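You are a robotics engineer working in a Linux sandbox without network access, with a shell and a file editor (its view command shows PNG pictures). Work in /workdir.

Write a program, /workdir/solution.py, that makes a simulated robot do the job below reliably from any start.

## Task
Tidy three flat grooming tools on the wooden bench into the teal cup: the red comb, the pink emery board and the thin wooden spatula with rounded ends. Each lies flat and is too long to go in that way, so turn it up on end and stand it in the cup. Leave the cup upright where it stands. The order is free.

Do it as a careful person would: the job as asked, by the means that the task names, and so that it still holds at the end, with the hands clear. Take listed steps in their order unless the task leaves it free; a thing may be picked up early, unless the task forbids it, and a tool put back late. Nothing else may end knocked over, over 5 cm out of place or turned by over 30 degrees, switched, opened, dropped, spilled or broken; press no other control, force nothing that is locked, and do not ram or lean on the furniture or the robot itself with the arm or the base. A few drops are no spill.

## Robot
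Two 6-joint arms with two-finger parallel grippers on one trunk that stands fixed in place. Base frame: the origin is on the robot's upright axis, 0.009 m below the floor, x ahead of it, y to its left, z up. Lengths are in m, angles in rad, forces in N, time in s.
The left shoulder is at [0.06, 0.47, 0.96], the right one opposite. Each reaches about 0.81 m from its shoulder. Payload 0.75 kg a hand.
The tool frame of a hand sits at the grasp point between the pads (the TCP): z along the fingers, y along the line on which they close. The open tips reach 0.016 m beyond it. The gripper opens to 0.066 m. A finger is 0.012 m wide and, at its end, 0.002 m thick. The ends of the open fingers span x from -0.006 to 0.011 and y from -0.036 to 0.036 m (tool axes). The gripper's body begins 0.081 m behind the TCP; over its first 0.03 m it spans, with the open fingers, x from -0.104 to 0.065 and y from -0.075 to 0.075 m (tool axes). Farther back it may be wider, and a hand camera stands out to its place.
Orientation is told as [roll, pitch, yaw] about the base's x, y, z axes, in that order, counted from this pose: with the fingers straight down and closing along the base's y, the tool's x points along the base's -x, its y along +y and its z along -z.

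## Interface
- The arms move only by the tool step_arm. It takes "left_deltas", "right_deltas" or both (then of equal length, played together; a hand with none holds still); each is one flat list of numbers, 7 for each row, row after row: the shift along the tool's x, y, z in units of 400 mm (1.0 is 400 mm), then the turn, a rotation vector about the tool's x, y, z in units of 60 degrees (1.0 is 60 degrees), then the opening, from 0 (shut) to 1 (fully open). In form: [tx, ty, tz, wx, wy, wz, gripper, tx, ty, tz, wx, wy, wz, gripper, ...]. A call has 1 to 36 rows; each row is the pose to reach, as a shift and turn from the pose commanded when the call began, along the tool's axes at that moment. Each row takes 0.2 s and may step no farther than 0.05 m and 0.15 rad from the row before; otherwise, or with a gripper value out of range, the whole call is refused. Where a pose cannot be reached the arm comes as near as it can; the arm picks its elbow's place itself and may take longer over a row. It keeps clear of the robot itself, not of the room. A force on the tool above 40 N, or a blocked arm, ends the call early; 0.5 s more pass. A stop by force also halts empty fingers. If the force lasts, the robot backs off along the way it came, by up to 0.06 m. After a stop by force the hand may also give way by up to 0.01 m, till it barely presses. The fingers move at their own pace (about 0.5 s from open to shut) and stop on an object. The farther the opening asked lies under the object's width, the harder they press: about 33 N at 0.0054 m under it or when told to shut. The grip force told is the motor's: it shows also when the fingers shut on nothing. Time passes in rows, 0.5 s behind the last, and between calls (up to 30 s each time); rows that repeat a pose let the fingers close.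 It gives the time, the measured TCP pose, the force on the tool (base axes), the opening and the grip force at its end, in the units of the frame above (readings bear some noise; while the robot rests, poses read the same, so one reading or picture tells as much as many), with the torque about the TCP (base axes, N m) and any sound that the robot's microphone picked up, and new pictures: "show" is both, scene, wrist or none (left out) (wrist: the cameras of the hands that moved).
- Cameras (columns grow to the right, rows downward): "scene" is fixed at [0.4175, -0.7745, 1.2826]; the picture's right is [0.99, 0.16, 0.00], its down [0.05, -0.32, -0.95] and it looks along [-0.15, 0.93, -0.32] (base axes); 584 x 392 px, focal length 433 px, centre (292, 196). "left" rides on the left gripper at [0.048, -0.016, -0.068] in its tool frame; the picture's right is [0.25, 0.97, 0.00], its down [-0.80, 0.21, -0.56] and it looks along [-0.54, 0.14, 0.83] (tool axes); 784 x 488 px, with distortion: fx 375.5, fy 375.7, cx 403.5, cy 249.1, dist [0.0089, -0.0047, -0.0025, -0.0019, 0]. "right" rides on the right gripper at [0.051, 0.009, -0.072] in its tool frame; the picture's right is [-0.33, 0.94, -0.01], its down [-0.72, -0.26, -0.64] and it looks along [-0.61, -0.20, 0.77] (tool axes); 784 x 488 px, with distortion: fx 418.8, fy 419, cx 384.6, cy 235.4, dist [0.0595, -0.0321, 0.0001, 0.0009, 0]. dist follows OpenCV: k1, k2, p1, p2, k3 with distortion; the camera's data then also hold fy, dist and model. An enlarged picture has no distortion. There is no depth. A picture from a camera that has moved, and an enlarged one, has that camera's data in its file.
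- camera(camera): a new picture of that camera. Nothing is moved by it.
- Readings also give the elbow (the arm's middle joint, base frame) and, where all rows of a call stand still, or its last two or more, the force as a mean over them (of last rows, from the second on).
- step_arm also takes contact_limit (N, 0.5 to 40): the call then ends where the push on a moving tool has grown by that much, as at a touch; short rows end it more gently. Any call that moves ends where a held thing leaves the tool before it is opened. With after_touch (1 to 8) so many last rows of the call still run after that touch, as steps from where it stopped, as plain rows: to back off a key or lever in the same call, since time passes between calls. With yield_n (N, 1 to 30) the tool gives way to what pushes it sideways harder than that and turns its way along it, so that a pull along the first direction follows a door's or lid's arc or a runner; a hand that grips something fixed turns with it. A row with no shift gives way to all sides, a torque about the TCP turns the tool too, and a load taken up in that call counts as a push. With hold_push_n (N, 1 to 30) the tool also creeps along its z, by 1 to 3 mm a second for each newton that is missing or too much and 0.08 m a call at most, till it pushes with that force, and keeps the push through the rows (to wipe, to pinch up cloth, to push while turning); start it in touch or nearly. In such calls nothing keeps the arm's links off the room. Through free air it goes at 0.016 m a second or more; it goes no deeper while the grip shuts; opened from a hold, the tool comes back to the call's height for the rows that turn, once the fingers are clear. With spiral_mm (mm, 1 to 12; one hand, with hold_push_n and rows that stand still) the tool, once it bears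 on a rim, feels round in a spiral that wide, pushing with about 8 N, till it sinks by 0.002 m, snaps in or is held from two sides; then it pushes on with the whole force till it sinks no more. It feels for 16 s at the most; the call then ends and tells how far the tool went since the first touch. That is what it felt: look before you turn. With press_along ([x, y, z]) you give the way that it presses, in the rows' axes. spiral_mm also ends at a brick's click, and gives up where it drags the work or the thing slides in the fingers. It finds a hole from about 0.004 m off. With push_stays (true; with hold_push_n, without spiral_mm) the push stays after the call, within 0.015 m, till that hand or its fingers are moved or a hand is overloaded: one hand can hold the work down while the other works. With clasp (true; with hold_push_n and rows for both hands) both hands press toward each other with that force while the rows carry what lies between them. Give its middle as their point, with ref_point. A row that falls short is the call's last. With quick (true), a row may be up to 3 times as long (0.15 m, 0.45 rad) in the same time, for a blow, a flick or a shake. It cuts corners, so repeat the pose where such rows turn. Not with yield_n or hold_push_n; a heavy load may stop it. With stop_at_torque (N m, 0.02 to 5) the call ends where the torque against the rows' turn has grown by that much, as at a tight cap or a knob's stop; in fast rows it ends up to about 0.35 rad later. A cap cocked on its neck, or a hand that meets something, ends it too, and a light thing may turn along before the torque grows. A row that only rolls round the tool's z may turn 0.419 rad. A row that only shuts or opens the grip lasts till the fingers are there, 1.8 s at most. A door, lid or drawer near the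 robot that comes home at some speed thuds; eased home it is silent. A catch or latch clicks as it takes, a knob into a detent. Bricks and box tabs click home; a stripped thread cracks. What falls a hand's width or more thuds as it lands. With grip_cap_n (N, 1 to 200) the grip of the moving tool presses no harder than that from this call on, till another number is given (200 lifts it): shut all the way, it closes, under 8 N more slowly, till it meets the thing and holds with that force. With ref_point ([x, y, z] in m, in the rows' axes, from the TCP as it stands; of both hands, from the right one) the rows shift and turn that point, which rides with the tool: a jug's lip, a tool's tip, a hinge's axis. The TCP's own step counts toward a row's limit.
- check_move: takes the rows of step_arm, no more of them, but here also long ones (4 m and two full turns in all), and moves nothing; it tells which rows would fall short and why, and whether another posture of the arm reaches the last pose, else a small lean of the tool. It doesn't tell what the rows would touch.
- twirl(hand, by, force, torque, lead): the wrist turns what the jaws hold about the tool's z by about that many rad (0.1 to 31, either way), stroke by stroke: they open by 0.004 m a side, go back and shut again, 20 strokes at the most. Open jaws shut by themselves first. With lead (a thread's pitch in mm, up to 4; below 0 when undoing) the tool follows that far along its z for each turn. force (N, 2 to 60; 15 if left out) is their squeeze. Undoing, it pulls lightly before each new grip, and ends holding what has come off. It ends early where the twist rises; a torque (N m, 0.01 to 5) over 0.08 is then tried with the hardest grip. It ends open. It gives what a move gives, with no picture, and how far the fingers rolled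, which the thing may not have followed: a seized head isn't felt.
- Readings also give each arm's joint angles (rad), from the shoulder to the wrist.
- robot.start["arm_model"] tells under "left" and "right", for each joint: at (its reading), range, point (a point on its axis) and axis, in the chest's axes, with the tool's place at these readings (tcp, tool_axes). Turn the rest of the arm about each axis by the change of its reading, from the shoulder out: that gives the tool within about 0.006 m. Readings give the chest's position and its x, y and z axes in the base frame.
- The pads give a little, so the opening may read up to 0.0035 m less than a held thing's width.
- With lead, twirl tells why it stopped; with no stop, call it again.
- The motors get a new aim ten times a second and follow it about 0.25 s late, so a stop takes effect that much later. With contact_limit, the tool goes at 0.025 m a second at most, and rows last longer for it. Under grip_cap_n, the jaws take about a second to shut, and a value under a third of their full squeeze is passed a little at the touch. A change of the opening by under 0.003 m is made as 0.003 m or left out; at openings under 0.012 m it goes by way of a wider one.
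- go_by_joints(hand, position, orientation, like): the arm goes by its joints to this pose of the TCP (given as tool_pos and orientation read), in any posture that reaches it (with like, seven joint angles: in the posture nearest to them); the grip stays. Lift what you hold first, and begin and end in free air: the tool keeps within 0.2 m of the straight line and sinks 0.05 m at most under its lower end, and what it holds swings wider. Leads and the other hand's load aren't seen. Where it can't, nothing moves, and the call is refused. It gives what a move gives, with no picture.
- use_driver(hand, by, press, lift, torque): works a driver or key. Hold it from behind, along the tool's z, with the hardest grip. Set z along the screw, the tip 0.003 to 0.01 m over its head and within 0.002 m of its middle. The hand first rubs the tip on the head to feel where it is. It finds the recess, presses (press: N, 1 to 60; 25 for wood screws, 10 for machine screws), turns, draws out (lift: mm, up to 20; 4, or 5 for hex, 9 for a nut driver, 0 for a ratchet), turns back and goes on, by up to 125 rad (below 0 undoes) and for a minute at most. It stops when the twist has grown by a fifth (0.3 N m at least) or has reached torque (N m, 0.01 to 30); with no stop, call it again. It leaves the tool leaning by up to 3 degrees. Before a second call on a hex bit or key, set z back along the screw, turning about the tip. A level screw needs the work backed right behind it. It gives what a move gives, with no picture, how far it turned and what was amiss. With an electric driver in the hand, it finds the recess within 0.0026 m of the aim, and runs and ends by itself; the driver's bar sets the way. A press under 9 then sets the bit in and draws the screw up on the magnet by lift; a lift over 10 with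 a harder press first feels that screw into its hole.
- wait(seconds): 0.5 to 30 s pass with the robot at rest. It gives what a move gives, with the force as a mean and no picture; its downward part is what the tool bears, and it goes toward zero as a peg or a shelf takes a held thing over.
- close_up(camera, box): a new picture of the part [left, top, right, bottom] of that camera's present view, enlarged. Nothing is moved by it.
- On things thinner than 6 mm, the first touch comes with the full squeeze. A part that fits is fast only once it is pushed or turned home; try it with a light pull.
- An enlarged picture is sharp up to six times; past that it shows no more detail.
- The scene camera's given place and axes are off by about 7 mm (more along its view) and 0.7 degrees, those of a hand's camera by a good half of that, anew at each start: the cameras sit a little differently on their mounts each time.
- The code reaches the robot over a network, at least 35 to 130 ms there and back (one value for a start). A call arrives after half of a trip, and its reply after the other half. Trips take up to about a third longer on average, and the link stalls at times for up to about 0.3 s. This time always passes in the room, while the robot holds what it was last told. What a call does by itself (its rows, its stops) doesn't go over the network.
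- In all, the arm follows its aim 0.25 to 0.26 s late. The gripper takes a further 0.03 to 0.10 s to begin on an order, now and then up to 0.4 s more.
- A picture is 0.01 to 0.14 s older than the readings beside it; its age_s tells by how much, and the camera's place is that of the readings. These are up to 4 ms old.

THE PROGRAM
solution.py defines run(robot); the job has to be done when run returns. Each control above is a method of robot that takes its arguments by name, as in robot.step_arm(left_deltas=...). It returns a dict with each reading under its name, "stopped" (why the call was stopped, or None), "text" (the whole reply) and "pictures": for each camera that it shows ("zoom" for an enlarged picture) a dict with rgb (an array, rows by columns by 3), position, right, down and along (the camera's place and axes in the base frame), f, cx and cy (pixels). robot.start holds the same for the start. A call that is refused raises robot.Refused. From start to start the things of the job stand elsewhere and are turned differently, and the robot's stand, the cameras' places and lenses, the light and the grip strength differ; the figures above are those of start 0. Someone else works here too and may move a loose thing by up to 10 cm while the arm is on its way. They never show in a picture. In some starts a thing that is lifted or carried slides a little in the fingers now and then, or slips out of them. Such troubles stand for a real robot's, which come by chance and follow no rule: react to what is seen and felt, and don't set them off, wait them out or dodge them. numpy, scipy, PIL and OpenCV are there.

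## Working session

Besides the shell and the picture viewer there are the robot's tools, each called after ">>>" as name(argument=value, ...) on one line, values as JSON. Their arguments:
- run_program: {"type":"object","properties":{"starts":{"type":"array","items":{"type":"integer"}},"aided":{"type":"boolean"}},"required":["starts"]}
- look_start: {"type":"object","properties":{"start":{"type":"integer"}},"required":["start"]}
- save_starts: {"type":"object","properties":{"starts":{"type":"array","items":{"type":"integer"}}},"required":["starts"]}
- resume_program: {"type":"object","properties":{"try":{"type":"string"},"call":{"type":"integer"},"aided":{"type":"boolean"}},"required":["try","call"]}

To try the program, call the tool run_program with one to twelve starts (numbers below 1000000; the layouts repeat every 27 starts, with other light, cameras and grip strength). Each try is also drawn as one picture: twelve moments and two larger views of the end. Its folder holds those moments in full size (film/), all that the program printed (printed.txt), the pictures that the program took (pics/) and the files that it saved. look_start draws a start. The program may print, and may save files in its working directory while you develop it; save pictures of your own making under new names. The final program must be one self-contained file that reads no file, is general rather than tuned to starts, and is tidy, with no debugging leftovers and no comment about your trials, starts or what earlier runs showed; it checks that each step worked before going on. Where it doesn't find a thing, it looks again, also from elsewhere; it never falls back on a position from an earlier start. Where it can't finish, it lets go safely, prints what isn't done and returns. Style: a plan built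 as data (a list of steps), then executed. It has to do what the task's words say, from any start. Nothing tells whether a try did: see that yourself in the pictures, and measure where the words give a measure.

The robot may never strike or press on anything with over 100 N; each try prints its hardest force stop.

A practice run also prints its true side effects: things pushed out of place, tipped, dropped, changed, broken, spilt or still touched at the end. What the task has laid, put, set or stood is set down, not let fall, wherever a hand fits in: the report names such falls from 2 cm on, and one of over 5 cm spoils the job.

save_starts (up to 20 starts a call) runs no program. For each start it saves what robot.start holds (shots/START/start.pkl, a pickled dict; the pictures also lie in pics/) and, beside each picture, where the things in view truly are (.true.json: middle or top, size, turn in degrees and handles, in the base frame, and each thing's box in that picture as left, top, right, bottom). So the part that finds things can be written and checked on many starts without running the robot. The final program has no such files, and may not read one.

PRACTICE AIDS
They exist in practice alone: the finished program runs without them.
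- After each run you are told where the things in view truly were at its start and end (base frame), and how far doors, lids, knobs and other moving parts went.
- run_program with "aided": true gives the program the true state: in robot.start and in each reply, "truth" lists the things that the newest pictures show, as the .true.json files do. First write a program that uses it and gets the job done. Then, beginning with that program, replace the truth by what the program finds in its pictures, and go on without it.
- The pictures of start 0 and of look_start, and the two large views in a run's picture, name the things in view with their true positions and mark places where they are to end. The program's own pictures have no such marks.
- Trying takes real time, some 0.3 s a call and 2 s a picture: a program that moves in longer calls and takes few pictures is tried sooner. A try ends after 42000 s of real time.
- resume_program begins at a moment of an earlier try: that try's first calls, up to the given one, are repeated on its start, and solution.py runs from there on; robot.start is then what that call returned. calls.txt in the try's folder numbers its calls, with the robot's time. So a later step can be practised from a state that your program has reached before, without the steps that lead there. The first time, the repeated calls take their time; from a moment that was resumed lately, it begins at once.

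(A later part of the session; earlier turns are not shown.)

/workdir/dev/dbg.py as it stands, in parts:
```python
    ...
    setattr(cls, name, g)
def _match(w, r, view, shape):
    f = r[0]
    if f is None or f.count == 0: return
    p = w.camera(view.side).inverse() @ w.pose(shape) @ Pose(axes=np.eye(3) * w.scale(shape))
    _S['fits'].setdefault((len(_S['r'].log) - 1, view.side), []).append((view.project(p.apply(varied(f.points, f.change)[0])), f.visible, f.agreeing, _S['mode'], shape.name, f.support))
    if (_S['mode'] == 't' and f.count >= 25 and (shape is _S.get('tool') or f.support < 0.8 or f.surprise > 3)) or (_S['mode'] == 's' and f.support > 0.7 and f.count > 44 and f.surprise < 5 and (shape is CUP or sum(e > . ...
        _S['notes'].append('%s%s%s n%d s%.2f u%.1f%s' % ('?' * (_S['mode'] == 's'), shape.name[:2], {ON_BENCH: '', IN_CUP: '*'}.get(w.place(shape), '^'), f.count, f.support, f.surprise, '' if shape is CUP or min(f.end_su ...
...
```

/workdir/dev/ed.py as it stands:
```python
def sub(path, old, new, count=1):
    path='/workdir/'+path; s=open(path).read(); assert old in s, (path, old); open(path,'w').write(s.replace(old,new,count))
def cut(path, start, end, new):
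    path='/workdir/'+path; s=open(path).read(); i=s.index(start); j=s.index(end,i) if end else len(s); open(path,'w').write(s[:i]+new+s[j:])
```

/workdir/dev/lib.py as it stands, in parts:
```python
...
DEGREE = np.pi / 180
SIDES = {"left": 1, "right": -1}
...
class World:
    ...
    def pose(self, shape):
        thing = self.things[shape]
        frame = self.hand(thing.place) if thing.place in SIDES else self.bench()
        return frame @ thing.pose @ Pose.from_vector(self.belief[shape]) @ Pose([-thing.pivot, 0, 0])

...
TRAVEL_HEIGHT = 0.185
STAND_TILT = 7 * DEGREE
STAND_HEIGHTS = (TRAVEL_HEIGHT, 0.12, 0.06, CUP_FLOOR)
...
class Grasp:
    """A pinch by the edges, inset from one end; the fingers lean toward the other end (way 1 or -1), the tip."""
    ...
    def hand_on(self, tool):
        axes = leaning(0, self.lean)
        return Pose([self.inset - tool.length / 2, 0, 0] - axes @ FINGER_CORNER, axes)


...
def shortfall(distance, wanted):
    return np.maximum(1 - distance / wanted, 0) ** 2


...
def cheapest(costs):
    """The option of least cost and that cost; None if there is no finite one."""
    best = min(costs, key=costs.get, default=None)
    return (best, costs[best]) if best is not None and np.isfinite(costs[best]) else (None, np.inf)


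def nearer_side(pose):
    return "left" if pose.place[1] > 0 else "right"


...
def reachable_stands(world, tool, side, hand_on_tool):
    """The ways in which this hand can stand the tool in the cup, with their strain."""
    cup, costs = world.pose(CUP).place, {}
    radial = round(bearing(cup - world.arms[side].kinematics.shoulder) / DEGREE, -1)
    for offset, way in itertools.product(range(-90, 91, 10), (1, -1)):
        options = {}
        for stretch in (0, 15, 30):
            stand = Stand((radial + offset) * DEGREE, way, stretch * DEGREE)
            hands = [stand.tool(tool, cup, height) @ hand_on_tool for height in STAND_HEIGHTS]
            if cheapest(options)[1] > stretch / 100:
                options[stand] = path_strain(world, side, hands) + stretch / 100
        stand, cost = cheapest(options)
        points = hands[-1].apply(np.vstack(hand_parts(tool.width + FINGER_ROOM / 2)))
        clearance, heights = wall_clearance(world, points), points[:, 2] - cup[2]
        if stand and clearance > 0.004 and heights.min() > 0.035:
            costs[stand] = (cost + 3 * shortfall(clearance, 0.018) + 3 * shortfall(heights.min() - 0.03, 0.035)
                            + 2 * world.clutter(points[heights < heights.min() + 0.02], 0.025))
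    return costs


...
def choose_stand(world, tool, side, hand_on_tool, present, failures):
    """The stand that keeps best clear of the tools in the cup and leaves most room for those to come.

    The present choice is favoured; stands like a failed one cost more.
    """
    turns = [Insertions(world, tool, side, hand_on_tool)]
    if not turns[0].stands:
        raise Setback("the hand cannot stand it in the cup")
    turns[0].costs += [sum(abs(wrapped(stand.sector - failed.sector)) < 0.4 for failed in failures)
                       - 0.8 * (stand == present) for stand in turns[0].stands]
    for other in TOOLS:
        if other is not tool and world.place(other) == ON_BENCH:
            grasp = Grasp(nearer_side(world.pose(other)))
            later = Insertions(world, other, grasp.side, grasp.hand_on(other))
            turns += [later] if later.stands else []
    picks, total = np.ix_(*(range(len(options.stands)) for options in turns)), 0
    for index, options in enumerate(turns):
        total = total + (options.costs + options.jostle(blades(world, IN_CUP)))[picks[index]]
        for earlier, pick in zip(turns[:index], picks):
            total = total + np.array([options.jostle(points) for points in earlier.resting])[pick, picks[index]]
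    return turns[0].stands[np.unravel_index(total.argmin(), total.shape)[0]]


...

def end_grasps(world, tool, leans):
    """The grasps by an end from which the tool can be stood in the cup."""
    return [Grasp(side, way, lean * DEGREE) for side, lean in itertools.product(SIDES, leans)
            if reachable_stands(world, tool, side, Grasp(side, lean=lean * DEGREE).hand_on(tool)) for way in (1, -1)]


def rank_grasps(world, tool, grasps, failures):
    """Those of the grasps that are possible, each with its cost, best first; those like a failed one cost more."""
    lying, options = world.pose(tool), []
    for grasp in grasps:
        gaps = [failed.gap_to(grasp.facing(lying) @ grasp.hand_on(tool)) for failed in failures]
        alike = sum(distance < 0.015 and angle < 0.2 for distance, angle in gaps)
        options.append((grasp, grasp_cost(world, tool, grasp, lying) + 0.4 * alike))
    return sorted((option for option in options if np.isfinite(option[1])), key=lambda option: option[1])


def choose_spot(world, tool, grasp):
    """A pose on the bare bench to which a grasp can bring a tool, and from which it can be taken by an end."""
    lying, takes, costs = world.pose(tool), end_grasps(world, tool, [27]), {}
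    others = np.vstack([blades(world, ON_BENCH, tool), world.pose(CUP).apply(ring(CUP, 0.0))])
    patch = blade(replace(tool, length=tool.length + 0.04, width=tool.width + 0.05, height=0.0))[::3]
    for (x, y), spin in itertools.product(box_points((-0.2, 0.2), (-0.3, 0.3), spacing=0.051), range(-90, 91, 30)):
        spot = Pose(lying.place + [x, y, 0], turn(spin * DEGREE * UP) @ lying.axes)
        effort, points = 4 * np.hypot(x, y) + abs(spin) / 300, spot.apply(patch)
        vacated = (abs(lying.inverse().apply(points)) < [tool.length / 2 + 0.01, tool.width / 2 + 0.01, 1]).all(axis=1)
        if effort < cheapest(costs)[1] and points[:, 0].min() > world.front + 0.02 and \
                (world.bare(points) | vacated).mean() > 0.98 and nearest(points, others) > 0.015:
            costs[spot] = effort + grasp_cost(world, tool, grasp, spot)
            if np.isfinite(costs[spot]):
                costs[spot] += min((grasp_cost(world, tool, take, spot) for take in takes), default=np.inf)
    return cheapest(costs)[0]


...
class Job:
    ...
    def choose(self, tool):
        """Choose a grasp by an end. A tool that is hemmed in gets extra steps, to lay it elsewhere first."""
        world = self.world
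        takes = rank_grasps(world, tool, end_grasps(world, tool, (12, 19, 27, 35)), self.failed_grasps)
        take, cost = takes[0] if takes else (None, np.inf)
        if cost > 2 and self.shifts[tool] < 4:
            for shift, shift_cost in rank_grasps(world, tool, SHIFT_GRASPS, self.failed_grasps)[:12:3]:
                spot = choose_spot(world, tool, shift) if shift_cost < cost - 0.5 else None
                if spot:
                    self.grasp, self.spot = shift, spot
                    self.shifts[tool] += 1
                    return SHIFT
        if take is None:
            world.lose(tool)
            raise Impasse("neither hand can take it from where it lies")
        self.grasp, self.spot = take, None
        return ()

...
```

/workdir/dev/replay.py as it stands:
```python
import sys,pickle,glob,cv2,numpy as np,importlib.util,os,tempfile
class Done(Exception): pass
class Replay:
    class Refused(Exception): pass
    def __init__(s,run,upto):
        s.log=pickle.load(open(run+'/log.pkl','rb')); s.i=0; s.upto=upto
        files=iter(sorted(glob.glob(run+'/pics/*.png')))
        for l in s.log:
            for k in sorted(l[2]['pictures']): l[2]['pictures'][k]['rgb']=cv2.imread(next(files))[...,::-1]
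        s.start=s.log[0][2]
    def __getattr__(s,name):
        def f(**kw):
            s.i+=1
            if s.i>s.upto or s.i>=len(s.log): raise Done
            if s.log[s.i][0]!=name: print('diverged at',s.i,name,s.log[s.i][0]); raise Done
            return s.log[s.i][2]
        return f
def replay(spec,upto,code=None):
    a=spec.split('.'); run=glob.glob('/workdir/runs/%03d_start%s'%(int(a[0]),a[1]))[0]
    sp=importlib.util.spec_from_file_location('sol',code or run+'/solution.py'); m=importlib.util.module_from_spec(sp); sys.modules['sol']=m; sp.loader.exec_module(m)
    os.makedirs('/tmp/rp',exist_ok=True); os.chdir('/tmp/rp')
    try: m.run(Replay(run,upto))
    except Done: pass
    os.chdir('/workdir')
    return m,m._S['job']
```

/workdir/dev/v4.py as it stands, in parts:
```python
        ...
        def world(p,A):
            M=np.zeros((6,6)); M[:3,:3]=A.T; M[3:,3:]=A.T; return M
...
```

```bash
cd /workdir/dev && python3 - <<'E'
from ed import *
sub('dev/dbg.py','def _match(w, r, view, shape):','def _match(w, r, view, shape, taken=()):')
p='src/f_plan.py'
sub(p,'''heights.min() > 0.035:
            costs[stand] = (cost + 3 * shortfall(clearance, 0.018) + 3 * shortfall(heights.min() - 0.03, 0.035)
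                            + 2 * world.clutter(points[heights < heights.min() + 0.02], 0.025))
''','''heights.min() > 0.024:
            clutter = world.clutter(points[heights < heights.min() + 0.02], 0.03)
            costs[stand] = cost + 3 * shortfall(clearance, 0.018) + (1 + 12 * clutter) * shortfall(heights.min(), 0.1)
''')
sub(p,'''            grasp = Grasp(nearer_side(world.pose(other)))
''','''            grasp, cost = best_take(world, other)
            grasp = grasp if cost < HEMMED_IN else Grasp(nearer_side(world.pose(other)))
''')
sub(p,'''def choose_spot(''','''def best_take(world, tool, failures=()):
    """The best grasp by an end and its cost."""
    return [*rank_grasps(world, tool, end_grasps(world, tool, (12, 19, 27, 35)), failures), (None, np.inf)][0]


def choose_spot(''')
sub(p,'''STAND_TILT =''','''HEMMED_IN = 2.0
STAND_TILT =''')
sub('src/g_job.py','''        takes = rank_grasps(world, tool, end_grasps(world, tool, (12, 19, 27, 35)), self.failed_grasps)
        take, cost = takes[0] if takes else (None, np.inf)
        if cost > 2 and''','''        take, cost = best_take(world, tool, self.failed_grasps)
        if cost > HEMMED_IN and''')
cut(p,'def end_grasps','def rank_grasps','''def end_grasps(world, tool, leans):
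    """The grasps by an end from which the tool can well be stood in the cup."""
    grasps = [Grasp(side, lean=lean * DEGREE) for side, lean in itertools.product(SIDES, leans)]
    return [replace(grasp, way=way) for grasp in grasps
            if cheapest(reachable_stands(world, tool, grasp.side, grasp.hand_on(tool)))[1] < 3 for way in (1, -1)]


''')
E
cd .. && cat > build.sh <<'E'
#!/bin/sh
cd /workdir; cat src/[a-g]_*.py > dev/lib.py
cat dev/lib.py dev/dbg.py $EXTRA > solution.py
(cd dev; python3 -c "
from replay import *
replay('${SMOKE:-10.5}',9999,'/workdir/solution.py')") || exit 1
if [ "$1" = final ]; then cp dev/lib.py solution.py; fi
python3 -c "import solution" && wc -l solution.py
E
./build.sh && cd dev && timeout 500 python3 t4.py
```

```text
All three tools stand in the cup.
1627 solution.py
0 co l l27 g0.1 az-100/-1 s0 a0 t99 f99 st0.0 | em r l27 g0.0 az110/-1 s0 a-6 t12 f38 st0.0 | sp r l27 g0.0 az10/-1 s0 a-6 t11 f26 st0.0 5s
1 co l l27 g0.0 az-110/-1 s0 a0 t99 f99 st0.0 | em r l12 g0.7 az0/-1 s0 a-6 t11 f25 st0.0 | sp r l19 g0.2 az119/-1 s0 a0 t10 f31 st0.1 5s
2 co l l19 g0.2 az-100/-1 s0 a0 t99 f99 st0.0 | em r l27 g0.0 az110/-1 s0 a-6 t12 f38 st0.0 | sp r l27 g0.0 az10/-1 s0 a-6 t11 f26 st0.0 5s
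3 co l l27 g0.0 az-110/-1 s0 a0 t99 f99 st0.0 | em r l12 g0.9 az119/-1 s0 a0 t10 f31 st0.0 | sp r l27 g0.0 az0/-1 s0 a-6 t11 f26 st0.0 5s
4 co l l27 g0.0 az-90/-1 s30 a0 t99 f99 st0.0 | em r l27 g0.0 az90/-1 s30 a-6 t21 f50 st0.1 | sp r l27 g0.0 az10/-1 s0 a-6 t8 f19 st0.1 4s
5 co l l27 g0.0 az-20/1 s0 a0 t99 f99 st0.0 | em l l27 g0.1 az-90/-1 s0 a-6 t11 f25 st0.0 | sp r l27 g0.0 az29/-1 s0 a0 t10 f31 st0.0 5s
6 co l l27 g0.0 az-110/-1 s0 a0 t99 f99 st0.0 | em r l27 g0.0 az100/-1 s0 a-6 t12 f38 st0.0 | sp r l27 g0.0 az20/-1 s0 a0 t8 f21 st0.0 5s
7 co l l27 g0.0 az-100/-1 s15 a0 t99 f99 st0.0 | em r l27 g0.0 az100/-1 s15 a-6 t16 f42 st0.0 | sp r l27 g0.0 az10/-1 s0 a-6 t10 f24 st0.0 5s
8 co l l27 g0.0 az-10/1 s15 a0 t99 f99 st0.0 | em l l27 g0.1 az-80/-1 s0 a-6 t11 f25 st0.0 | sp r l19 g0.2 az20/-1 s0 a-6 t12 f25 st0.0 5s
9 co l l27 g0.0 az-90/-1 s15 a0 t99 f99 st0.0 | em r l27 g0.0 az100/-1 s30 a-6 t19 f46 st0.5 | sp r l27 g0.0 az10/-1 s0 a-6 t9 f21 st0.0 4s
10 co l l27 g0.0 az-110/-1 s0 a0 t99 f99 st0.0 | em r l27 g1.9 az100/-1 s15 a-6 t12 f38 st0.0 | sp r l27 g0.0 az29/-1 s0 a6 t10 f20 st0.0 5s
11 co l l27 g0.0 az-90/-1 s0 a0 t99 f99 st0.0 | em r l27 g0.0 az119/-1 s0 a-6 t12 f38 st0.0 | sp r l19 g0.2 az20/-1 s0 a-6 t11 f26 st0.0 5s
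12 co l l27 g0.0 az-20/1 s0 a0 t99 f99 st0.0 | SHIFT l i0.125 l33 [0. 0.] | em l l27 g0.0 az-90/-1 s0 a-6 t11 f25 st0.0 | sp r l19 g0.2 az29/-1 s0 a0 t10 f31 st0.0 7s
13 co l l19 g0.2 az-110/-1 s0 a0 t99 f99 st0.0 | em r l27 g0.0 az100/-1 s15 a-6 t12 f38 st0.0 | sp r l27 g0.0 az20/-1 s0 a0 t8 f21 st0.0 4s
14 co l l27 g0.0 az-100/-1 s0 a0 t99 f99 st0.0 | em r l27 g0.0 az100/-1 s0 a-6 t16 f42 st0.0 | sp r l27 g0.1 az10/-1 s0 a-6 t10 f24 st0.0 5s
15 co l l27 g0.0 az-100/-1 s0 a0 t99 f99 st0.0 | em r l27 g0.0 az110/-1 s0 a-6 t12 f38 st0.0 | sp r l27 g0.0 az10/-1 s0 a-6 t11 f26 st0.0 5s
```

>>> run_program(starts=[35,38,13,14,15,30], aided=true)

```text
start 35: the program ran to its end; ended at 233 s after 175 calls; force stops 0; side effects: none; picture: runs/012_start35/film.png
truly, at the start (base frame, m): wide comb middle [0.33, 0.238, 0.858], turned 85.0 degrees; rinse cup middle [0.47, -0.01, 0.905], turned -163.0 degrees; emery board middle [0.309, -0.041, 0.858], turned 168.0 degrees; wooden spatula middle [0.272, -0.238, 0.857], turned 156.0 degrees; gel brush middle [0.53, -0.055, 0.861], turned -108.0 degrees; vitamin tablet middle [0.526, -0.191, 0.863], turned -98.0 degrees; nail swatch stick middle [0.535, 0.094, 0.862], turned -83.0 degrees; vitamin tablet middle [0.525, -0.224, 0.863], turned -94.0 degrees; pill dish middle [0.533, -0.207, 0.862], turned -93.0 degrees; vitamin tablet middle [0.548, -0.192, 0.863], turned -86.0 degrees; vitamin tablet middle [0.547, -0.226, 0.863], turned -87.0 degrees; hair roller middle [0.573, 0.226, 0.885], turned -93.0 degrees; retainer case lid middle [0.527, -0.317, 0.884], turned to -0.0 degrees (shut 0.0, open 115.0); hair roller middle [0.601, 0.18, 0.885], turned -93.0 degrees; retainer case middle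 [0.527, -0.317, 0.868], turned -93.0 degrees; morning monday lid middle [0.612, -0.164, 0.881], turned to -0.0 degrees (shut 0.0, open 120.0)
truly, at the end (base frame, m): wide comb middle [0.475, 0.011, 0.939], turned -98.0 degrees; rinse cup middle [0.471, -0.01, 0.905], turned -163.0 degrees; emery board middle [0.447, -0.011, 0.933], turned 93.0 degrees; wooden spatula middle [0.475, -0.035, 0.934], turned 6.0 degrees; retainer case lid middle [0.527, -0.317, 0.884], turned to -0.0 degrees (shut 0.0, open 115.0); hand wash pump middle [0.525, -0.537, 1.003], slid to -0.0 (shut 0.0, open 0.013); retainer case middle [0.527, -0.317, 0.868], turned -93.0 degrees; vitamin tablet middle [0.525, -0.224, 0.863], turned -94.0 degrees; vitamin tablet middle [0.526, -0.191, 0.863], turned -98.0 degrees; pill dish middle [0.533, -0.207, 0.862], turned -93.0 degrees; vitamin tablet middle [0.547, -0.226, 0.863], turned -87.0 degrees; hair roller middle [0.573, 0.226, 0.885], turned -93.0 degrees; vitamin tablet middle [0.548, -0.192, 0.863], turned -86.0 degrees
truly, parts that move: retainer case lid turns from 0 (shut) to 115 (open) degrees: -0 at the start, -0 to -0 on the way, -0 at the end; morning monday lid turns from 0 (shut) to 120 (open) degrees: -0 at the start, -0 to -0 on the way, -0 at the end; morning tuesday lid turns from 0 (shut) to 120 (open) degrees: -0 at the start, -0 to -0 on the way, -0 at the end; roller heater switch turns from 0 (shut) to 20 (open) degrees: 0 at the start, 0 to 0 on the way, 0 at the end; toiletries cupboard door turns from 0 (shut) to 95 (open) degrees: 0 at the start, 0 to 0 on the way, 0 at the end; nail lamp start button slides from 0 (shut) to 3 (open) mm: -0 at the start, -0 to -0 on the way, -0 at the end; roller heater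 lid turns from 0 (shut) to 95 (open) degrees: -0 at the start, -0 to -0 on the way, -0 at the end; hand wash pump slides from 0 (shut) to 13 (open) mm: -0 at the start, -0 to -0 on the way, -0 at the end
All three tools stand in the cup.

start 38: the program ran to its end; ended at 294 s after 195 calls; force stops 0; side effects: none; picture: runs/012_start38/film.png
truly, at the start (base frame, m): wide comb middle [0.472, 0.11, 0.868], turned 175.0 degrees; rinse cup middle [0.407, -0.097, 0.915], turned -150.0 degrees; emery board middle [0.493, -0.126, 0.868], turned -10.0 degrees; wooden spatula middle [0.386, -0.253, 0.867], turned -76.0 degrees; retainer case lid middle [0.554, -0.325, 0.893], turned to -0.0 degrees (shut 0.0, open 115.0); vitamin tablet middle [0.556, -0.235, 0.872], turned -97.0 degrees; vitamin tablet middle [0.559, -0.197, 0.872], turned -101.0 degrees; pill dish middle [0.566, -0.216, 0.871], turned -96.0 degrees; retainer case middle [0.554, -0.325, 0.877], turned -96.0 degrees; vitamin tablet middle [0.581, -0.238, 0.872], turned -90.0 degrees; vitamin tablet middle [0.585, -0.199, 0.872], turned -90.0 degrees; gel brush middle [0.58, -0.079, 0.871], turned -96.0 degrees; water jug middle [0.662, 0.407, 0.928], turned -116.0 degrees; hand wash pump middle [0.54, -0.545, 1.013], slid to -0.0 (shut 0.0, open 0.013)
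truly, at the end (base frame, m): wide comb middle [0.409, -0.076, 0.948], turned 91.0 degrees; rinse cup middle [0.409, -0.097, 0.915], turned -149.0 degrees; emery board middle [0.388, -0.11, 0.944], turned 119.0 degrees; wooden spatula middle [0.423, -0.118, 0.943], turned -152.0 degrees; retainer case lid middle [0.554, -0.325, 0.893], turned to -0.0 degrees (shut 0.0, open 115.0); hand wash pump middle [0.54, -0.545, 1.013], slid to -0.0 (shut 0.0, open 0.013); retainer case middle [0.554, -0.325, 0.877], turned -96.0 degrees; vitamin tablet middle [0.556, -0.235, 0.872], turned -97.0 degrees
truly, parts that move: retainer case lid turns from 0 (shut) to 115 (open) degrees: -0 at the start, -0 to -0 on the way, -0 at the end; hand wash pump slides from 0 (shut) to 13 (open) mm: -0 at the start, -0 to -0 on the way, -0 at the end; roller heater switch turns from 0 (shut) to 20 (open) degrees: 0 at the start, 0 to 0 on the way, 0 at the end; roller heater lid turns from 0 (shut) to 95 (open) degrees: -0 at the start, -0 to -0 on the way, -0 at the end; nail lamp start button slides from 0 (shut) to 3 (open) mm: -0 at the start, -0 to -0 on the way, -0 at the end; morning monday lid turns from 0 (shut) to 120 (open) degrees: -0 at the start, -0 to -0 on the way, -0 at the end; morning tuesday lid turns from 0 (shut) to 120 (open) degrees: -0 at the start, -0 to -0 on the way, -0 at the end; morning wednesday lid turns from 0 (shut) to 120 (open) degrees: -0 at the start, -0 to -0 on the way, -0 at the end
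Setback in approach (comb): the comb is not to be seen
All three tools stand in the cup.

start 13: the program ran to its end; ended at 228 s after 173 calls; force stops 0; side effects: none; picture: runs/012_start13/film.png
truly, at the start (base frame, m): wide comb middle [0.458, 0.218, 0.87], turned -28.0 degrees; rinse cup middle [0.455, 0.064, 0.918], turned 13.0 degrees; emery board middle [0.463, -0.128, 0.87], turned 80.0 degrees; wooden spatula middle [0.435, -0.221, 0.87], turned -86.0 degrees; nail swatch stick middle [0.575, 0.167, 0.874], turned -116.0 degrees; gel brush middle [0.586, 0.024, 0.874], turned -110.0 degrees; vitamin tablet middle [0.601, -0.131, 0.875], turned -92.0 degrees
truly, at the end (base frame, m): wide comb middle [0.465, 0.082, 0.951], turned -116.0 degrees; rinse cup middle [0.455, 0.063, 0.918], turned 13.0 degrees; emery board middle [0.461, 0.039, 0.946], turned 13.0 degrees; wooden spatula middle [0.431, 0.062, 0.946], turned 100.0 degrees
truly, parts that move: roller heater switch turns from 0 (shut) to 20 (open) degrees: 0 at the start, 0 to 0 on the way, 0 at the end; roller heater lid turns from 0 (shut) to 95 (open) degrees: -0 at the start, -0 to -0 on the way, -0 at the end; morning monday lid turns from 0 (shut) to 120 (open) degrees: -0 at the start, -0 to -0 on the way, -0 at the end; nail lamp start button slides from 0 (shut) to 3 (open) mm: -0 at the start, -0 to -0 on the way, -0 at the end; retainer case lid turns from 0 (shut) to 115 (open) degrees: -0 at the start, -0 to -0 on the way, -0 at the end; morning tuesday lid turns from 0 (shut) to 120 (open) degrees: -0 at the start, -0 to -0 on the way, -0 at the end; morning wednesday lid turns from 0 (shut) to 120 (open) degrees: -0 at the start, -0 to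 -0 on the way, -0 at the end; morning thursday lid turns from 0 (shut) to 120 (open) degrees: -0 at the start, -0 to -0 on the way, -0 at the end
Setback in approach (comb): things have moved
All three tools stand in the cup.

start 14: the program ran to its end; ended at 424 s after 280 calls; force stops 0; side effects: none; picture: runs/012_start14/film.png
truly, at the start (base frame, m): wide comb middle [0.56, 0.259, 0.862], turned -5.0 degrees; rinse cup middle [0.442, -0.01, 0.909], turned 63.0 degrees; emery board middle [0.374, -0.124, 0.862], turned 167.0 degrees; wooden spatula middle [0.505, -0.201, 0.861], turned 136.0 degrees; gel brush middle [0.622, 0.028, 0.865], turned -55.0 degrees
truly, at the end (base frame, m): wide comb middle [0.464, -0.01, 0.943], turned 160.0 degrees; rinse cup middle [0.444, -0.007, 0.909], turned 61.0 degrees; emery board middle [0.423, 0.005, 0.937], turned -118.0 degrees; wooden spatula middle [0.435, -0.028, 0.936], turned -18.0 degrees; hand wash pump middle [0.614, -0.482, 1.007], slid to -0.0 (shut 0.0, open 0.013)
truly, parts that move: hand wash pump slides from 0 (shut) to 13 (open) mm: -0 at the start, -0 to -0 on the way, -0 at the end; roller heater switch turns from 0 (shut) to 20 (open) degrees: 0 at the start, 0 to 0 on the way, 0 at the end; roller heater lid turns from 0 (shut) to 95 (open) degrees: -0 at the start, -0 to -0 on the way, -0 at the end; morning monday lid turns from 0 (shut) to 120 (open) degrees: -0 at the start, -0 to -0 on the way, -0 at the end; morning tuesday lid turns from 0 (shut) to 120 (open) degrees: -0 at the start, -0 to -0 on the way, -0 at the end; retainer case lid turns from 0 (shut) to 115 (open) degrees: -0 at the start, -0 to -0 on the way, -0 at the end; morning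 wednesday lid turns from 0 (shut) to 120 (open) degrees: -0 at the start, -0 to -0 on the way, -0 at the end; morning friday lid turns from 0 (shut) to 120 (open) degrees: -0 at the start, -0 to -0 on the way, -0 at the end
Setback in approach (spatula): the spatula is not to be seen
Setback in carry (spatula): things do not keep still
Setback in lower (spatula): its tip did not reach the cup's floor
All three tools stand in the cup.

start 15: the program ran to its end; ended at 244 s after 179 calls; force stops 0; side effects: none; picture: runs/012_start15/film.png
truly, at the start (base frame, m): wide comb middle [0.378, 0.177, 0.856], turned -91.0 degrees; rinse cup middle [0.42, -0.048, 0.904], turned -138.0 degrees; emery board middle [0.376, -0.247, 0.856], turned -10.0 degrees; wooden spatula middle [0.486, -0.266, 0.855], turned -13.0 degrees; water jug middle [0.68, 0.412, 0.916], turned -113.0 degrees; bangle middle [0.654, 0.534, 0.858], turned -93.0 degrees; vitamin tablet middle [0.58, -0.167, 0.861], turned -86.0 degrees; vitamin tablet middle [0.586, -0.202, 0.861], turned -82.0 degrees; pill dish middle [0.59, -0.182, 0.86], turned -81.0 degrees; denture middle [0.652, 0.62, 0.865], turned -93.0 degrees; vitamin tablet middle [0.603, -0.163, 0.861], turned -74.0 degrees; vitamin tablet middle [0.609, -0.199, 0.861], turned -75.0 degrees; retainer case lid middle [0.608, -0.324, 0.882], turned to -0.0 degrees (shut 0.0, open 115.0); gel brush middle [0.6, -0.054, 0.859], turned -48.0 degrees; mouthwash cap middle [0.794, 0.352, 1.007], turned -93.0 degrees; bangle middle [0.729, 0.53, 0.857], turned -93.0 degrees
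truly, at the end (base frame, m): wide comb middle [0.428, -0.026, 0.937], turned -106.0 degrees; rinse cup middle [0.421, -0.047, 0.904], turned -137.0 degrees; emery board middle [0.432, -0.068, 0.932], turned -155.0 degrees; wooden spatula middle [0.396, -0.054, 0.932], turned 101.0 degrees
truly, parts that move: retainer case lid turns from 0 (shut) to 115 (open) degrees: -0 at the start, -0 to -0 on the way, -0 at the end; roller heater switch turns from 0 (shut) to 20 (open) degrees: 0 at the start, 0 to 0 on the way, 0 at the end; toiletries cupboard door turns from 0 (shut) to 95 (open) degrees: 0 at the start, 0 to 0 on the way, 0 at the end; morning monday lid turns from 0 (shut) to 120 (open) degrees: -0 at the start, -0 to -0 on the way, -0 at the end; batteries drawer slides from 0 (shut) to 320 (open) mm: 0 at the start, 0 to 0 on the way, 0 at the end; morning wednesday lid turns from 0 (shut) to 120 (open) degrees: -0 at the start, -0 to -0 on the way, -0 at the end; morning thursday lid turns from 0 (shut) to 120 (open) degrees: -0 at the start, -0 to -0 on the way, -0 at the end; morning tuesday lid turns from 0 (shut) to 120 (open) degrees: -0 at the start, -0 to -0 on the way, -0 at the end
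All three tools stand in the cup.

start 30: the program ran to its end; ended at 257 s after 178 calls; force stops 0; side effects: none; picture: runs/012_start30/film.png
truly, at the start (base frame, m): wide comb middle [0.45, 0.172, 0.872], turned -110.0 degrees; rinse cup middle [0.33, 0.015, 0.92], turned -151.0 degrees; emery board middle [0.402, -0.071, 0.872], turned 77.0 degrees; wooden spatula middle [0.368, -0.156, 0.871], turned 104.0 degrees; vitamin tablet middle [0.528, -0.143, 0.877], turned -99.0 degrees; vitamin tablet middle [0.526, -0.181, 0.877], turned -95.0 degrees; pill dish middle [0.534, -0.162, 0.876], turned -94.0 degrees; gel brush middle [0.544, -0.024, 0.875], turned -94.0 degrees; vitamin tablet middle [0.553, -0.144, 0.877], turned -88.0 degrees; nail swatch stick middle [0.558, 0.117, 0.876], turned -94.0 degrees; vitamin tablet middle [0.551, -0.183, 0.877], turned -88.0 degrees; retainer case lid middle [0.526, -0.271, 0.897], turned to -0.0 degrees (shut 0.0, open 115.0); retainer case middle [0.527, -0.271, 0.882], turned -94.0 degrees; hair roller middle [0.583, 0.271, 0.899], turned -94.0 degrees; morning monday lid middle [0.614, -0.133, 0.892], turned to -0.0 degrees (shut 0.0, open 120.0); morning tuesday lid middle [0.612, -0.161, 0.892], turned to -0.0 degrees (shut 0.0, open 120.0)
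truly, at the end (base frame, m): wide comb middle [0.336, 0.036, 0.953], turned -104.0 degrees; rinse cup middle [0.331, 0.015, 0.92], turned -152.0 degrees; emery board middle [0.343, -0.007, 0.948], turned -152.0 degrees; wooden spatula middle [0.307, 0.01, 0.948], turned 89.0 degrees; hand wash pump middle [0.521, -0.491, 1.018], slid to -0.0 (shut 0.0, open 0.013); retainer case lid middle [0.526, -0.271, 0.897], turned to -0.0 degrees (shut 0.0, open 115.0); retainer case middle [0.527, -0.271, 0.882], turned -94.0 degrees; vitamin tablet middle [0.526, -0.181, 0.877], turned -95.0 degrees; vitamin tablet middle [0.528, -0.143, 0.877], turned -99.0 degrees; pill dish middle [0.534, -0.162, 0.876], turned -94.0 degrees; hair roller middle [0.583, 0.271, 0.899], turned -94.0 degrees; vitamin tablet middle [0.551, -0.183, 0.877], turned -88.0 degrees; hand wash bottle middle [0.532, -0.492, 0.933], turned -94.0 degrees
truly, parts that move: retainer case lid turns from 0 (shut) to 115 (open) degrees: -0 at the start, -0 to -0 on the way, -0 at the end; morning monday lid turns from 0 (shut) to 120 (open) degrees: -0 at the start, -0 to -0 on the way, -0 at the end; morning tuesday lid turns from 0 (shut) to 120 (open) degrees: -0 at the start, -0 to -0 on the way, -0 at the end; morning wednesday lid turns from 0 (shut) to 120 (open) degrees: -0 at the start, -0 to -0 on the way, -0 at the end; hand wash pump slides from 0 (shut) to 13 (open) mm: -0 at the start, -0 to -0 on the way, -0 at the end; roller heater switch turns from 0 (shut) to 20 (open) degrees: 0 at the start, 0 to 0 on the way, 0 at the end; roller heater lid turns from 0 (shut) to 95 (open) degrees: -0 at the start, -0 to -0 on the way, -0 at the end; morning thursday lid turns from 0 (shut) to 120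 (open) degrees: -0 at the start, -0 to -0 on the way, -0 at the end
All three tools stand in the cup.
```

```bash
cd /workdir && ls && wc -l src/*.py && cat build.sh && cat src/a_head.py src/b_arm.py
```

```text
build.sh
dev
pics
runs
shots
solution.py
src
src_v1
start0
  164 src/a_head.py
  185 src/b_arm.py
  227 src/c_vision.py
   54 src/d_belief.py
  259 src/e_world.py
  332 src/f_plan.py
  313 src/g_job.py
 1534 total
#!/bin/sh
cd /workdir; cat src/[a-g]_*.py > dev/lib.py
cat dev/lib.py dev/dbg.py $EXTRA > solution.py
(cd dev; python3 -c "
from replay import *
replay('${SMOKE:-10.5}',9999,'/workdir/solution.py')") || exit 1
if [ "$1" = final ]; then cp dev/lib.py solution.py; fi
python3 -c "import solution" && wc -l solution.py
"""Stand the comb, the emery board and the wooden spatula in the teal cup.

Each tool is pinched by its edges near one end with the fingers leaning, turned
until it hangs down, and lowered to the cup's floor while the free hand watches.
It is left leaning on a part of the rim of its own, so the middle stays free.
One Kalman filter, fed with outlines from the hand cameras, holds the places of
the things, the bench's height and the errors of the arms' readings.
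"""
import itertools
from collections import Counter
from dataclasses import dataclass, replace

import cv2
import numpy as np
from scipy.optimize import least_squares
from scipy.spatial import ConvexHull, cKDTree
from scipy.spatial.transform import Rotation

UP = np.array([0.0, 0.0, 1.0])
DEGREE = np.pi / 180
SIDES = {"left": 1, "right": -1}

FINGERS_DOWN = np.diag([-1.0, 1.0, -1.0])
FULL_GAP = 0.066
FINGER_CORNER = np.array([0.0085, 0.0, 0.016])

BENCH_HEIGHT, BENCH_SPREAD = 0.86, 0.015
WORK_AREA = (0.16, 0.69), (-0.50, 0.50)


@dataclass(frozen=True)
class Shape:
    """Nominal size of a thing; tint weighs log R, G, B so that it stands out from the bench by about 1."""
    name: str
    length: float
    width: float
    height: float
    corner: float
    tint: tuple


COMB = Shape("comb", 0.160, 0.033, 0.005, 0.002, (1.6, -1.6, 0.0))
EMERY_BOARD = Shape("emery board", 0.150, 0.018, 0.005, 0.008, (4.6, -6.9, 2.3))
SPATULA = Shape("spatula", 0.150, 0.018, 0.004, 0.008, (8.0, 0.0, -8.0))
CUP = Shape("cup", 0.068, 0.068, 0.100, 0.034, (-2.0, 2.0, 0.0))
CUP_WALL, CUP_FLOOR, CUP_FOOT = 0.003, 0.004, 0.030
TOOLS = (COMB, EMERY_BOARD, SPATULA)


class Setback(Exception):
    """A step did not work out."""


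class Impasse(Setback):
    """A step did not work out, and trying it again at once would not help."""


# ---------------------------------------------------------------- geometry

def unit(vectors):
    vectors = np.asarray(vectors, float)
    return vectors / np.maximum(np.linalg.norm(vectors, axis=-1, keepdims=True), 1e-12)


def turn(vector):
    return cv2.Rodrigues(np.asarray(vector, float))[0]


def turn_vector(matrix):
    return Rotation.from_matrix(matrix).as_rotvec()


def heading(angle):
    return np.array([np.cos(angle), np.sin(angle), 0.0])


def bearing(vector):
    return np.arctan2(vector[1], vector[0])


def wrapped(angle):
    return (angle + np.pi) % (2 * np.pi) - np.pi


def angle_about(axis, first, second):
    return np.arctan2(axis @ np.cross(first, second), first @ second - (first @ axis) * (second @ axis))


class Pose:
    """A rigid frame: its origin and its axes as columns."""

    def __init__(self, place=(0.0, 0.0, 0.0), axes=np.eye(3)):
        self.place, self.axes = np.asarray(place, float), np.asarray(axes, float)

    @staticmethod
    def from_vector(vector):
        return Pose(vector[:3], turn(vector[3:6]))

    def __matmul__(self, other):
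        return Pose(self.apply(other.place), self.axes @ other.axes)

    def apply(self, points):
        return np.asarray(points) @ self.axes.T + self.place

    def inverse(self):
        return Pose(-self.place @ self.axes, self.axes.T)

    def shifted(self, by):
        return Pose(self.place + by, self.axes)

    def toward(self, other, share):
        return Pose(self.place + share * (other.place - self.place),
                    turn(share * turn_vector(other.axes @ self.axes.T)) @ self.axes)

    def gap_to(self, other):
        """Distance and angle between two poses."""
        cosine = (np.trace(self.axes.T @ other.axes) - 1) / 2
        return np.linalg.norm(other.place - self.place), np.arccos(np.clip(cosine, -1, 1))


def leaning(yaw, lean):
    """Hand axes with the fingers tipped from straight down toward the bearing yaw."""
    return turn(yaw * UP) @ turn([0, -lean, 0]) @ FINGERS_DOWN


def box_points(*spans, spacing=0.02):
    lines = [np.linspace(low, high, int(abs(high - low) / spacing) + 2) for low, high in spans]
    return np.stack(np.meshgrid(*lines), axis=-1).reshape(-1, len(spans))


def finger_points(gap, side, depths=(0.0, 0.02, 0.04, 0.06, 0.08)):
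    """Corners of slices through one tapering finger, so far behind its tip, in the hand's frame."""
    return np.array([(x, side * (gap / 2 + y), FINGER_CORNER[2] - depth) for depth in depths
                     for x in (-0.0011 - 0.346 * depth, FINGER_CORNER[0] + 0.205 * depth)
                     for y in (0.092 * depth, 0.0021 + 0.43 * depth)])


def hand_parts(gap):
    """The hand as convex clouds of points: fingers, their rail, camera, motor and wrist."""
    return [*(finger_points(gap, finger, np.linspace(0, 0.08, 9)) for finger in (-1, 1)),
            box_points((-0.025, 0.030), (-0.075, 0.075), (-0.105, -0.081)),
            box_points((0.035, 0.070), (-0.036, 0.036), (-0.100, -0.060)),
            box_points((-0.104, -0.040), (-0.025, 0.025), (-0.140, -0.088), spacing=0.03),
            box_points((-0.035, 0.035), (-0.040, 0.040), (-0.270, -0.120), spacing=0.045)]


def tip_of(tool):
    """The middle of a tool's end. A thing's own frame lies under its middle, x along it."""
    return np.array([tool.length / 2, 0.0, tool.height / 2])


def blade(tool):
    """Points all over a tool's middle plane."""
    return box_points(*((-size / 2, size / 2) for size in (tool.length, tool.width)),
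                      spacing=0.006) @ np.eye(2, 3) + tool.height / 2 * UP


def rim_radius(tool):
    """How far from the cup's axis a tool passes the rim when it leans there."""
    return np.sqrt((CUP.corner - CUP_WALL) ** 2 - (tool.width / 2) ** 2) - tool.height / 2


def opposite(side):
    return "left" if side == "right" else "right"

# ---------------------------------------------------------------- arms

DRIVEN = np.array([True, True, False, True, True, True, True])


class Kinematics:
    """Forward and inverse kinematics of one arm, elbow up and wrist bent forward."""

    def __init__(self, model, chest):
        self.at = np.array(model["at"])
        self.lowest, self.highest = np.transpose(model["range"]) + np.outer([0.01, -0.01], DRIVEN)
        self.lowest[[3, 5]] = 0.2, 0.12
        self.points = np.array(model["point"]) + chest
        self.axes = unit(model["axis"])
        self.home = Pose(np.array(model["tcp"]) + chest, turn(turn_vector(np.transpose(model["tool_axes"]))))
        self.shoulder = self.points[1]

    def link(self, joints, count):
        """How the link behind the first count joints has moved from the model's posture."""
        moved = Pose()
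        for point, axis, angle in zip(self.points[:count], self.axes, joints - self.at):
            step = turn(axis * angle)
            moved = moved @ Pose(point - step @ point, step)
        return moved

    def forward(self, joints):
        return self.link(joints, 7) @ self.home

    def carried(self, postures, points):
        """Where points of the hand's frame are in each of many postures."""
        points = self.home.apply(points)
        for point, axis, angles in zip(self.points[::-1], self.axes[::-1], (postures - self.at).T[::-1]):
            points = point + (points - point) @ Rotation.from_rotvec(-np.outer(angles, axis)).as_matrix()
        return points

    def forearm(self, joints):
        return self.link(joints, 4).apply(np.linspace(self.points[3], self.points[5], 10))

    def inverse(self, pose):
        """Joint angles for a pose, or None beyond the arm's length."""
        elbow, wrist, fingers = self.points[3], self.points[5], self.home.axes[:, 2]
        upper, fore = elbow - self.shoulder, wrist - elbow
        whole = pose @ self.home.inverse()
        goal = whole.apply(wrist) - self.shoulder
        bend = (goal @ goal - upper @ upper - fore @ fore) / (2 * np.linalg.norm(upper) * np.linalg.norm(fore))
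        if abs(bend) >= 1:
            return None
        axes, by = self.axes, np.zeros(7)
        by[0] = angle_about(axes[0], upper + fore, goal)
        by[3] = np.arccos(bend) - angle_about(axes[3], upper, fore)
        by[1] = angle_about(axes[1], upper + turn(axes[3] * by[3]) @ fore, turn(-axes[0] * by[0]) @ goal)
        rest = (turn(axes[0] * by[0]) @ turn(axes[1] * (by[1] + by[3]))).T @ whole.axes
        by[5] = np.arccos(np.clip(unit(fore) @ rest @ fingers, -1, 1)) - angle_about(axes[5], fore, fingers)
        by[4] = angle_about(axes[4], turn(axes[5] * by[5]) @ fingers, rest @ fingers)
        rest = (turn(axes[4] * by[4]) @ turn(axes[5] * by[5])).T @ rest
        by[6] = angle_about(axes[6], self.home.axes[:, 0], rest @ self.home.axes[:, 0])
        return wrapped(self.at + by)

    def room(self, joints):
        """How far a posture is from a joint's end, a straight elbow and a straight wrist; 1 is ample."""
        above, below = joints - self.lowest, self.highest - joints
        return np.array([np.minimum(above, below)[DRIVEN].min() / 0.3, above[3] / 0.7, above[5] / 0.5])

    def allows(self, joints):
        return joints is not None and self.room(joints).min() > 0

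    def strain(self, joints):
        """0 for an easy posture, infinite for one that leaves no room for corrections."""
        room = np.zeros(1) if joints is None else self.room(joints)
        return np.inf if room.min() < 0.25 else float(3 * (np.maximum(1 - room, 0) ** 2).sum())


class Arm:
    """One arm, driven along joint paths with its sag and friction made up for."""

    def __init__(self, robot, side):
        self.robot, self.side = robot, side
        self.kinematics = Kinematics(robot.start["arm_model"][side], robot.start["chest position"])
        self.opening = FULL_GAP
        self.read(robot.start)
        self.aim, self.aim_known = self.joints, False

    def read(self, reply):
        axes = Rotation.from_euler("xyz", reply[f"{self.side}_orientation"]).as_matrix() @ FINGERS_DOWN
        self.pose = Pose(reply[f"{self.side}_tool_pos"], axes)
        self.joints = np.array(reply[f"{self.side}_joint angles"])
        self.force = np.array(reply[f"{self.side}_force"])
        self.gap = reply[f"{self.side}_finger_gap"]

    @staticmethod
    def lag(joints):
        """Middle and half width of the band by which each joint trails its aim."""
        load = 0.019 + 0.015 * np.sin(joints[1])
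        return (np.array([0, -load, 0, -0.007, 0.006 * np.sin(joints[4]), 0, 0]),
                np.array([0.0025, 0.007 + 0.5 * load, 1e-9, 0.006, 0.003, 0.004, 0.003]))

    def anchor(self):
        """In free air, make the commanded pose known by commanding it outright."""
        if self.aim_known:
            return
        aim = self.joints + self.lag(self.joints)[0]
        pose = self.kinematics.forward(aim)
        orientation = Rotation.from_matrix(pose.axes @ FINGERS_DOWN).as_euler("xyz")
        try:
            reply = self.robot.go_by_joints(hand=self.side, position=pose.place.tolist(),
                                            orientation=orientation.tolist(), like=aim.tolist())
        except self.robot.Refused:
            return
        self.read(reply)
        self.aim, self.aim_known = aim, not reply["stopped"]

    def command(self, aims):
        """Send joint aims as rows; a call that ends early is a Setback."""
        forward, rows = self.kinematics.forward, []
        for last, aim in zip([self.aim, *aims], aims):
            distance, angle = forward(last).gap_to(forward(aim))
            rows += list(np.linspace(last, aim, int(max(distance / 0.045, angle / 0.135)) + 2)[1:])
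        for part in np.array_split(rows, -(-len(rows) // 21)):
            back, deltas = forward(self.aim).inverse(), []
            for aim in part:
                step = back @ forward(aim)
                deltas += [*step.place / 0.4, *turn_vector(step.axes) / (60 * DEGREE), self.opening / FULL_GAP]
            try:
                reply = self.robot.step_arm(**{f"{self.side}_deltas": [float(value) for value in deltas]})
            except self.robot.Refused as refusal:
                raise Setback(f"a move was refused: {refusal}") from refusal
            self.read(reply)
            self.aim = part[-1]
            if reply["stopped"]:
                self.aim, self.aim_known = self.joints, False
                raise Setback(f"the {self.side} arm stopped: {reply['stopped']}")

    def follow(self, path):
        """Go through joint postures, leading each joint by its lag in the way it moves."""
        middle, half = self.lag(self.joints)
        slack, aims = np.clip((self.aim - self.joints - middle) / half, -3, 3), []
        for last, joints in zip([self.joints, *path], path):
            step = joints - last
            beyond = np.maximum(slack * np.sign(step) - 1, 0) * np.exp(-abs(step) / 0.05)
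            slack = np.where(step > 0, np.minimum(slack + step / 0.0015, 1 + beyond),
                             np.maximum(slack + step / 0.0015, -1 - beyond))
            middle, half = self.lag(joints)
            aims.append(joints + middle + half * slack)
        self.command(aims + aims[-1:])

    def solve(self, pose):
        joints = self.kinematics.inverse(pose)
        if not self.kinematics.allows(joints):
            raise Setback(f"a pose is out of the {self.side} arm's reach")
        return joints

    def glide(self, goal, step=0.015):
        """Move the hand along a straight line."""
        distance, angle = self.pose.gap_to(goal)
        shares = np.linspace(0, 1, int(max(distance, angle * 0.2) / step) + 2)[1:]
        self.follow([self.solve(self.pose.toward(goal, share)) for share in shares])

    def settle(self, goal, step=0.015):
        """Glide to a pose and correct what is left."""
        for _ in range(3):
            distance, angle = self.pose.gap_to(goal)
            if distance < 0.002 and angle < 0.7 * DEGREE:
                break
            self.glide(goal, step)

    def push(self, by):
        """Shift the aim alone, whether or not the hand can follow."""
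        self.command([self.aim + self.solve(self.pose.shifted(by)) - self.solve(self.pose)] * 2)

    def feel_down(self, limit):
        """Go on downward in small steps until something bears the hand; False if nothing does within limit."""
        heights, forces = [self.pose.place[2]], [self.force[2]]
        while heights[0] - heights[-1] < limit and len(heights) < 4 + limit / 0.002:
            self.push(-0.002 * UP)
            heights.append(self.pose.place[2])
            forces.append(self.force[2])
            if len(heights) > 2 and (heights[-3] - heights[-1] < 0.001 or
                                     heights[-2] - heights[-1] < 0.0006 and forces[-1] - forces[-3] > 4):
                return True
        return False

    def grip(self, opening):
        self.opening = min(opening, FULL_GAP)
        self.command([self.aim] * 5)
```

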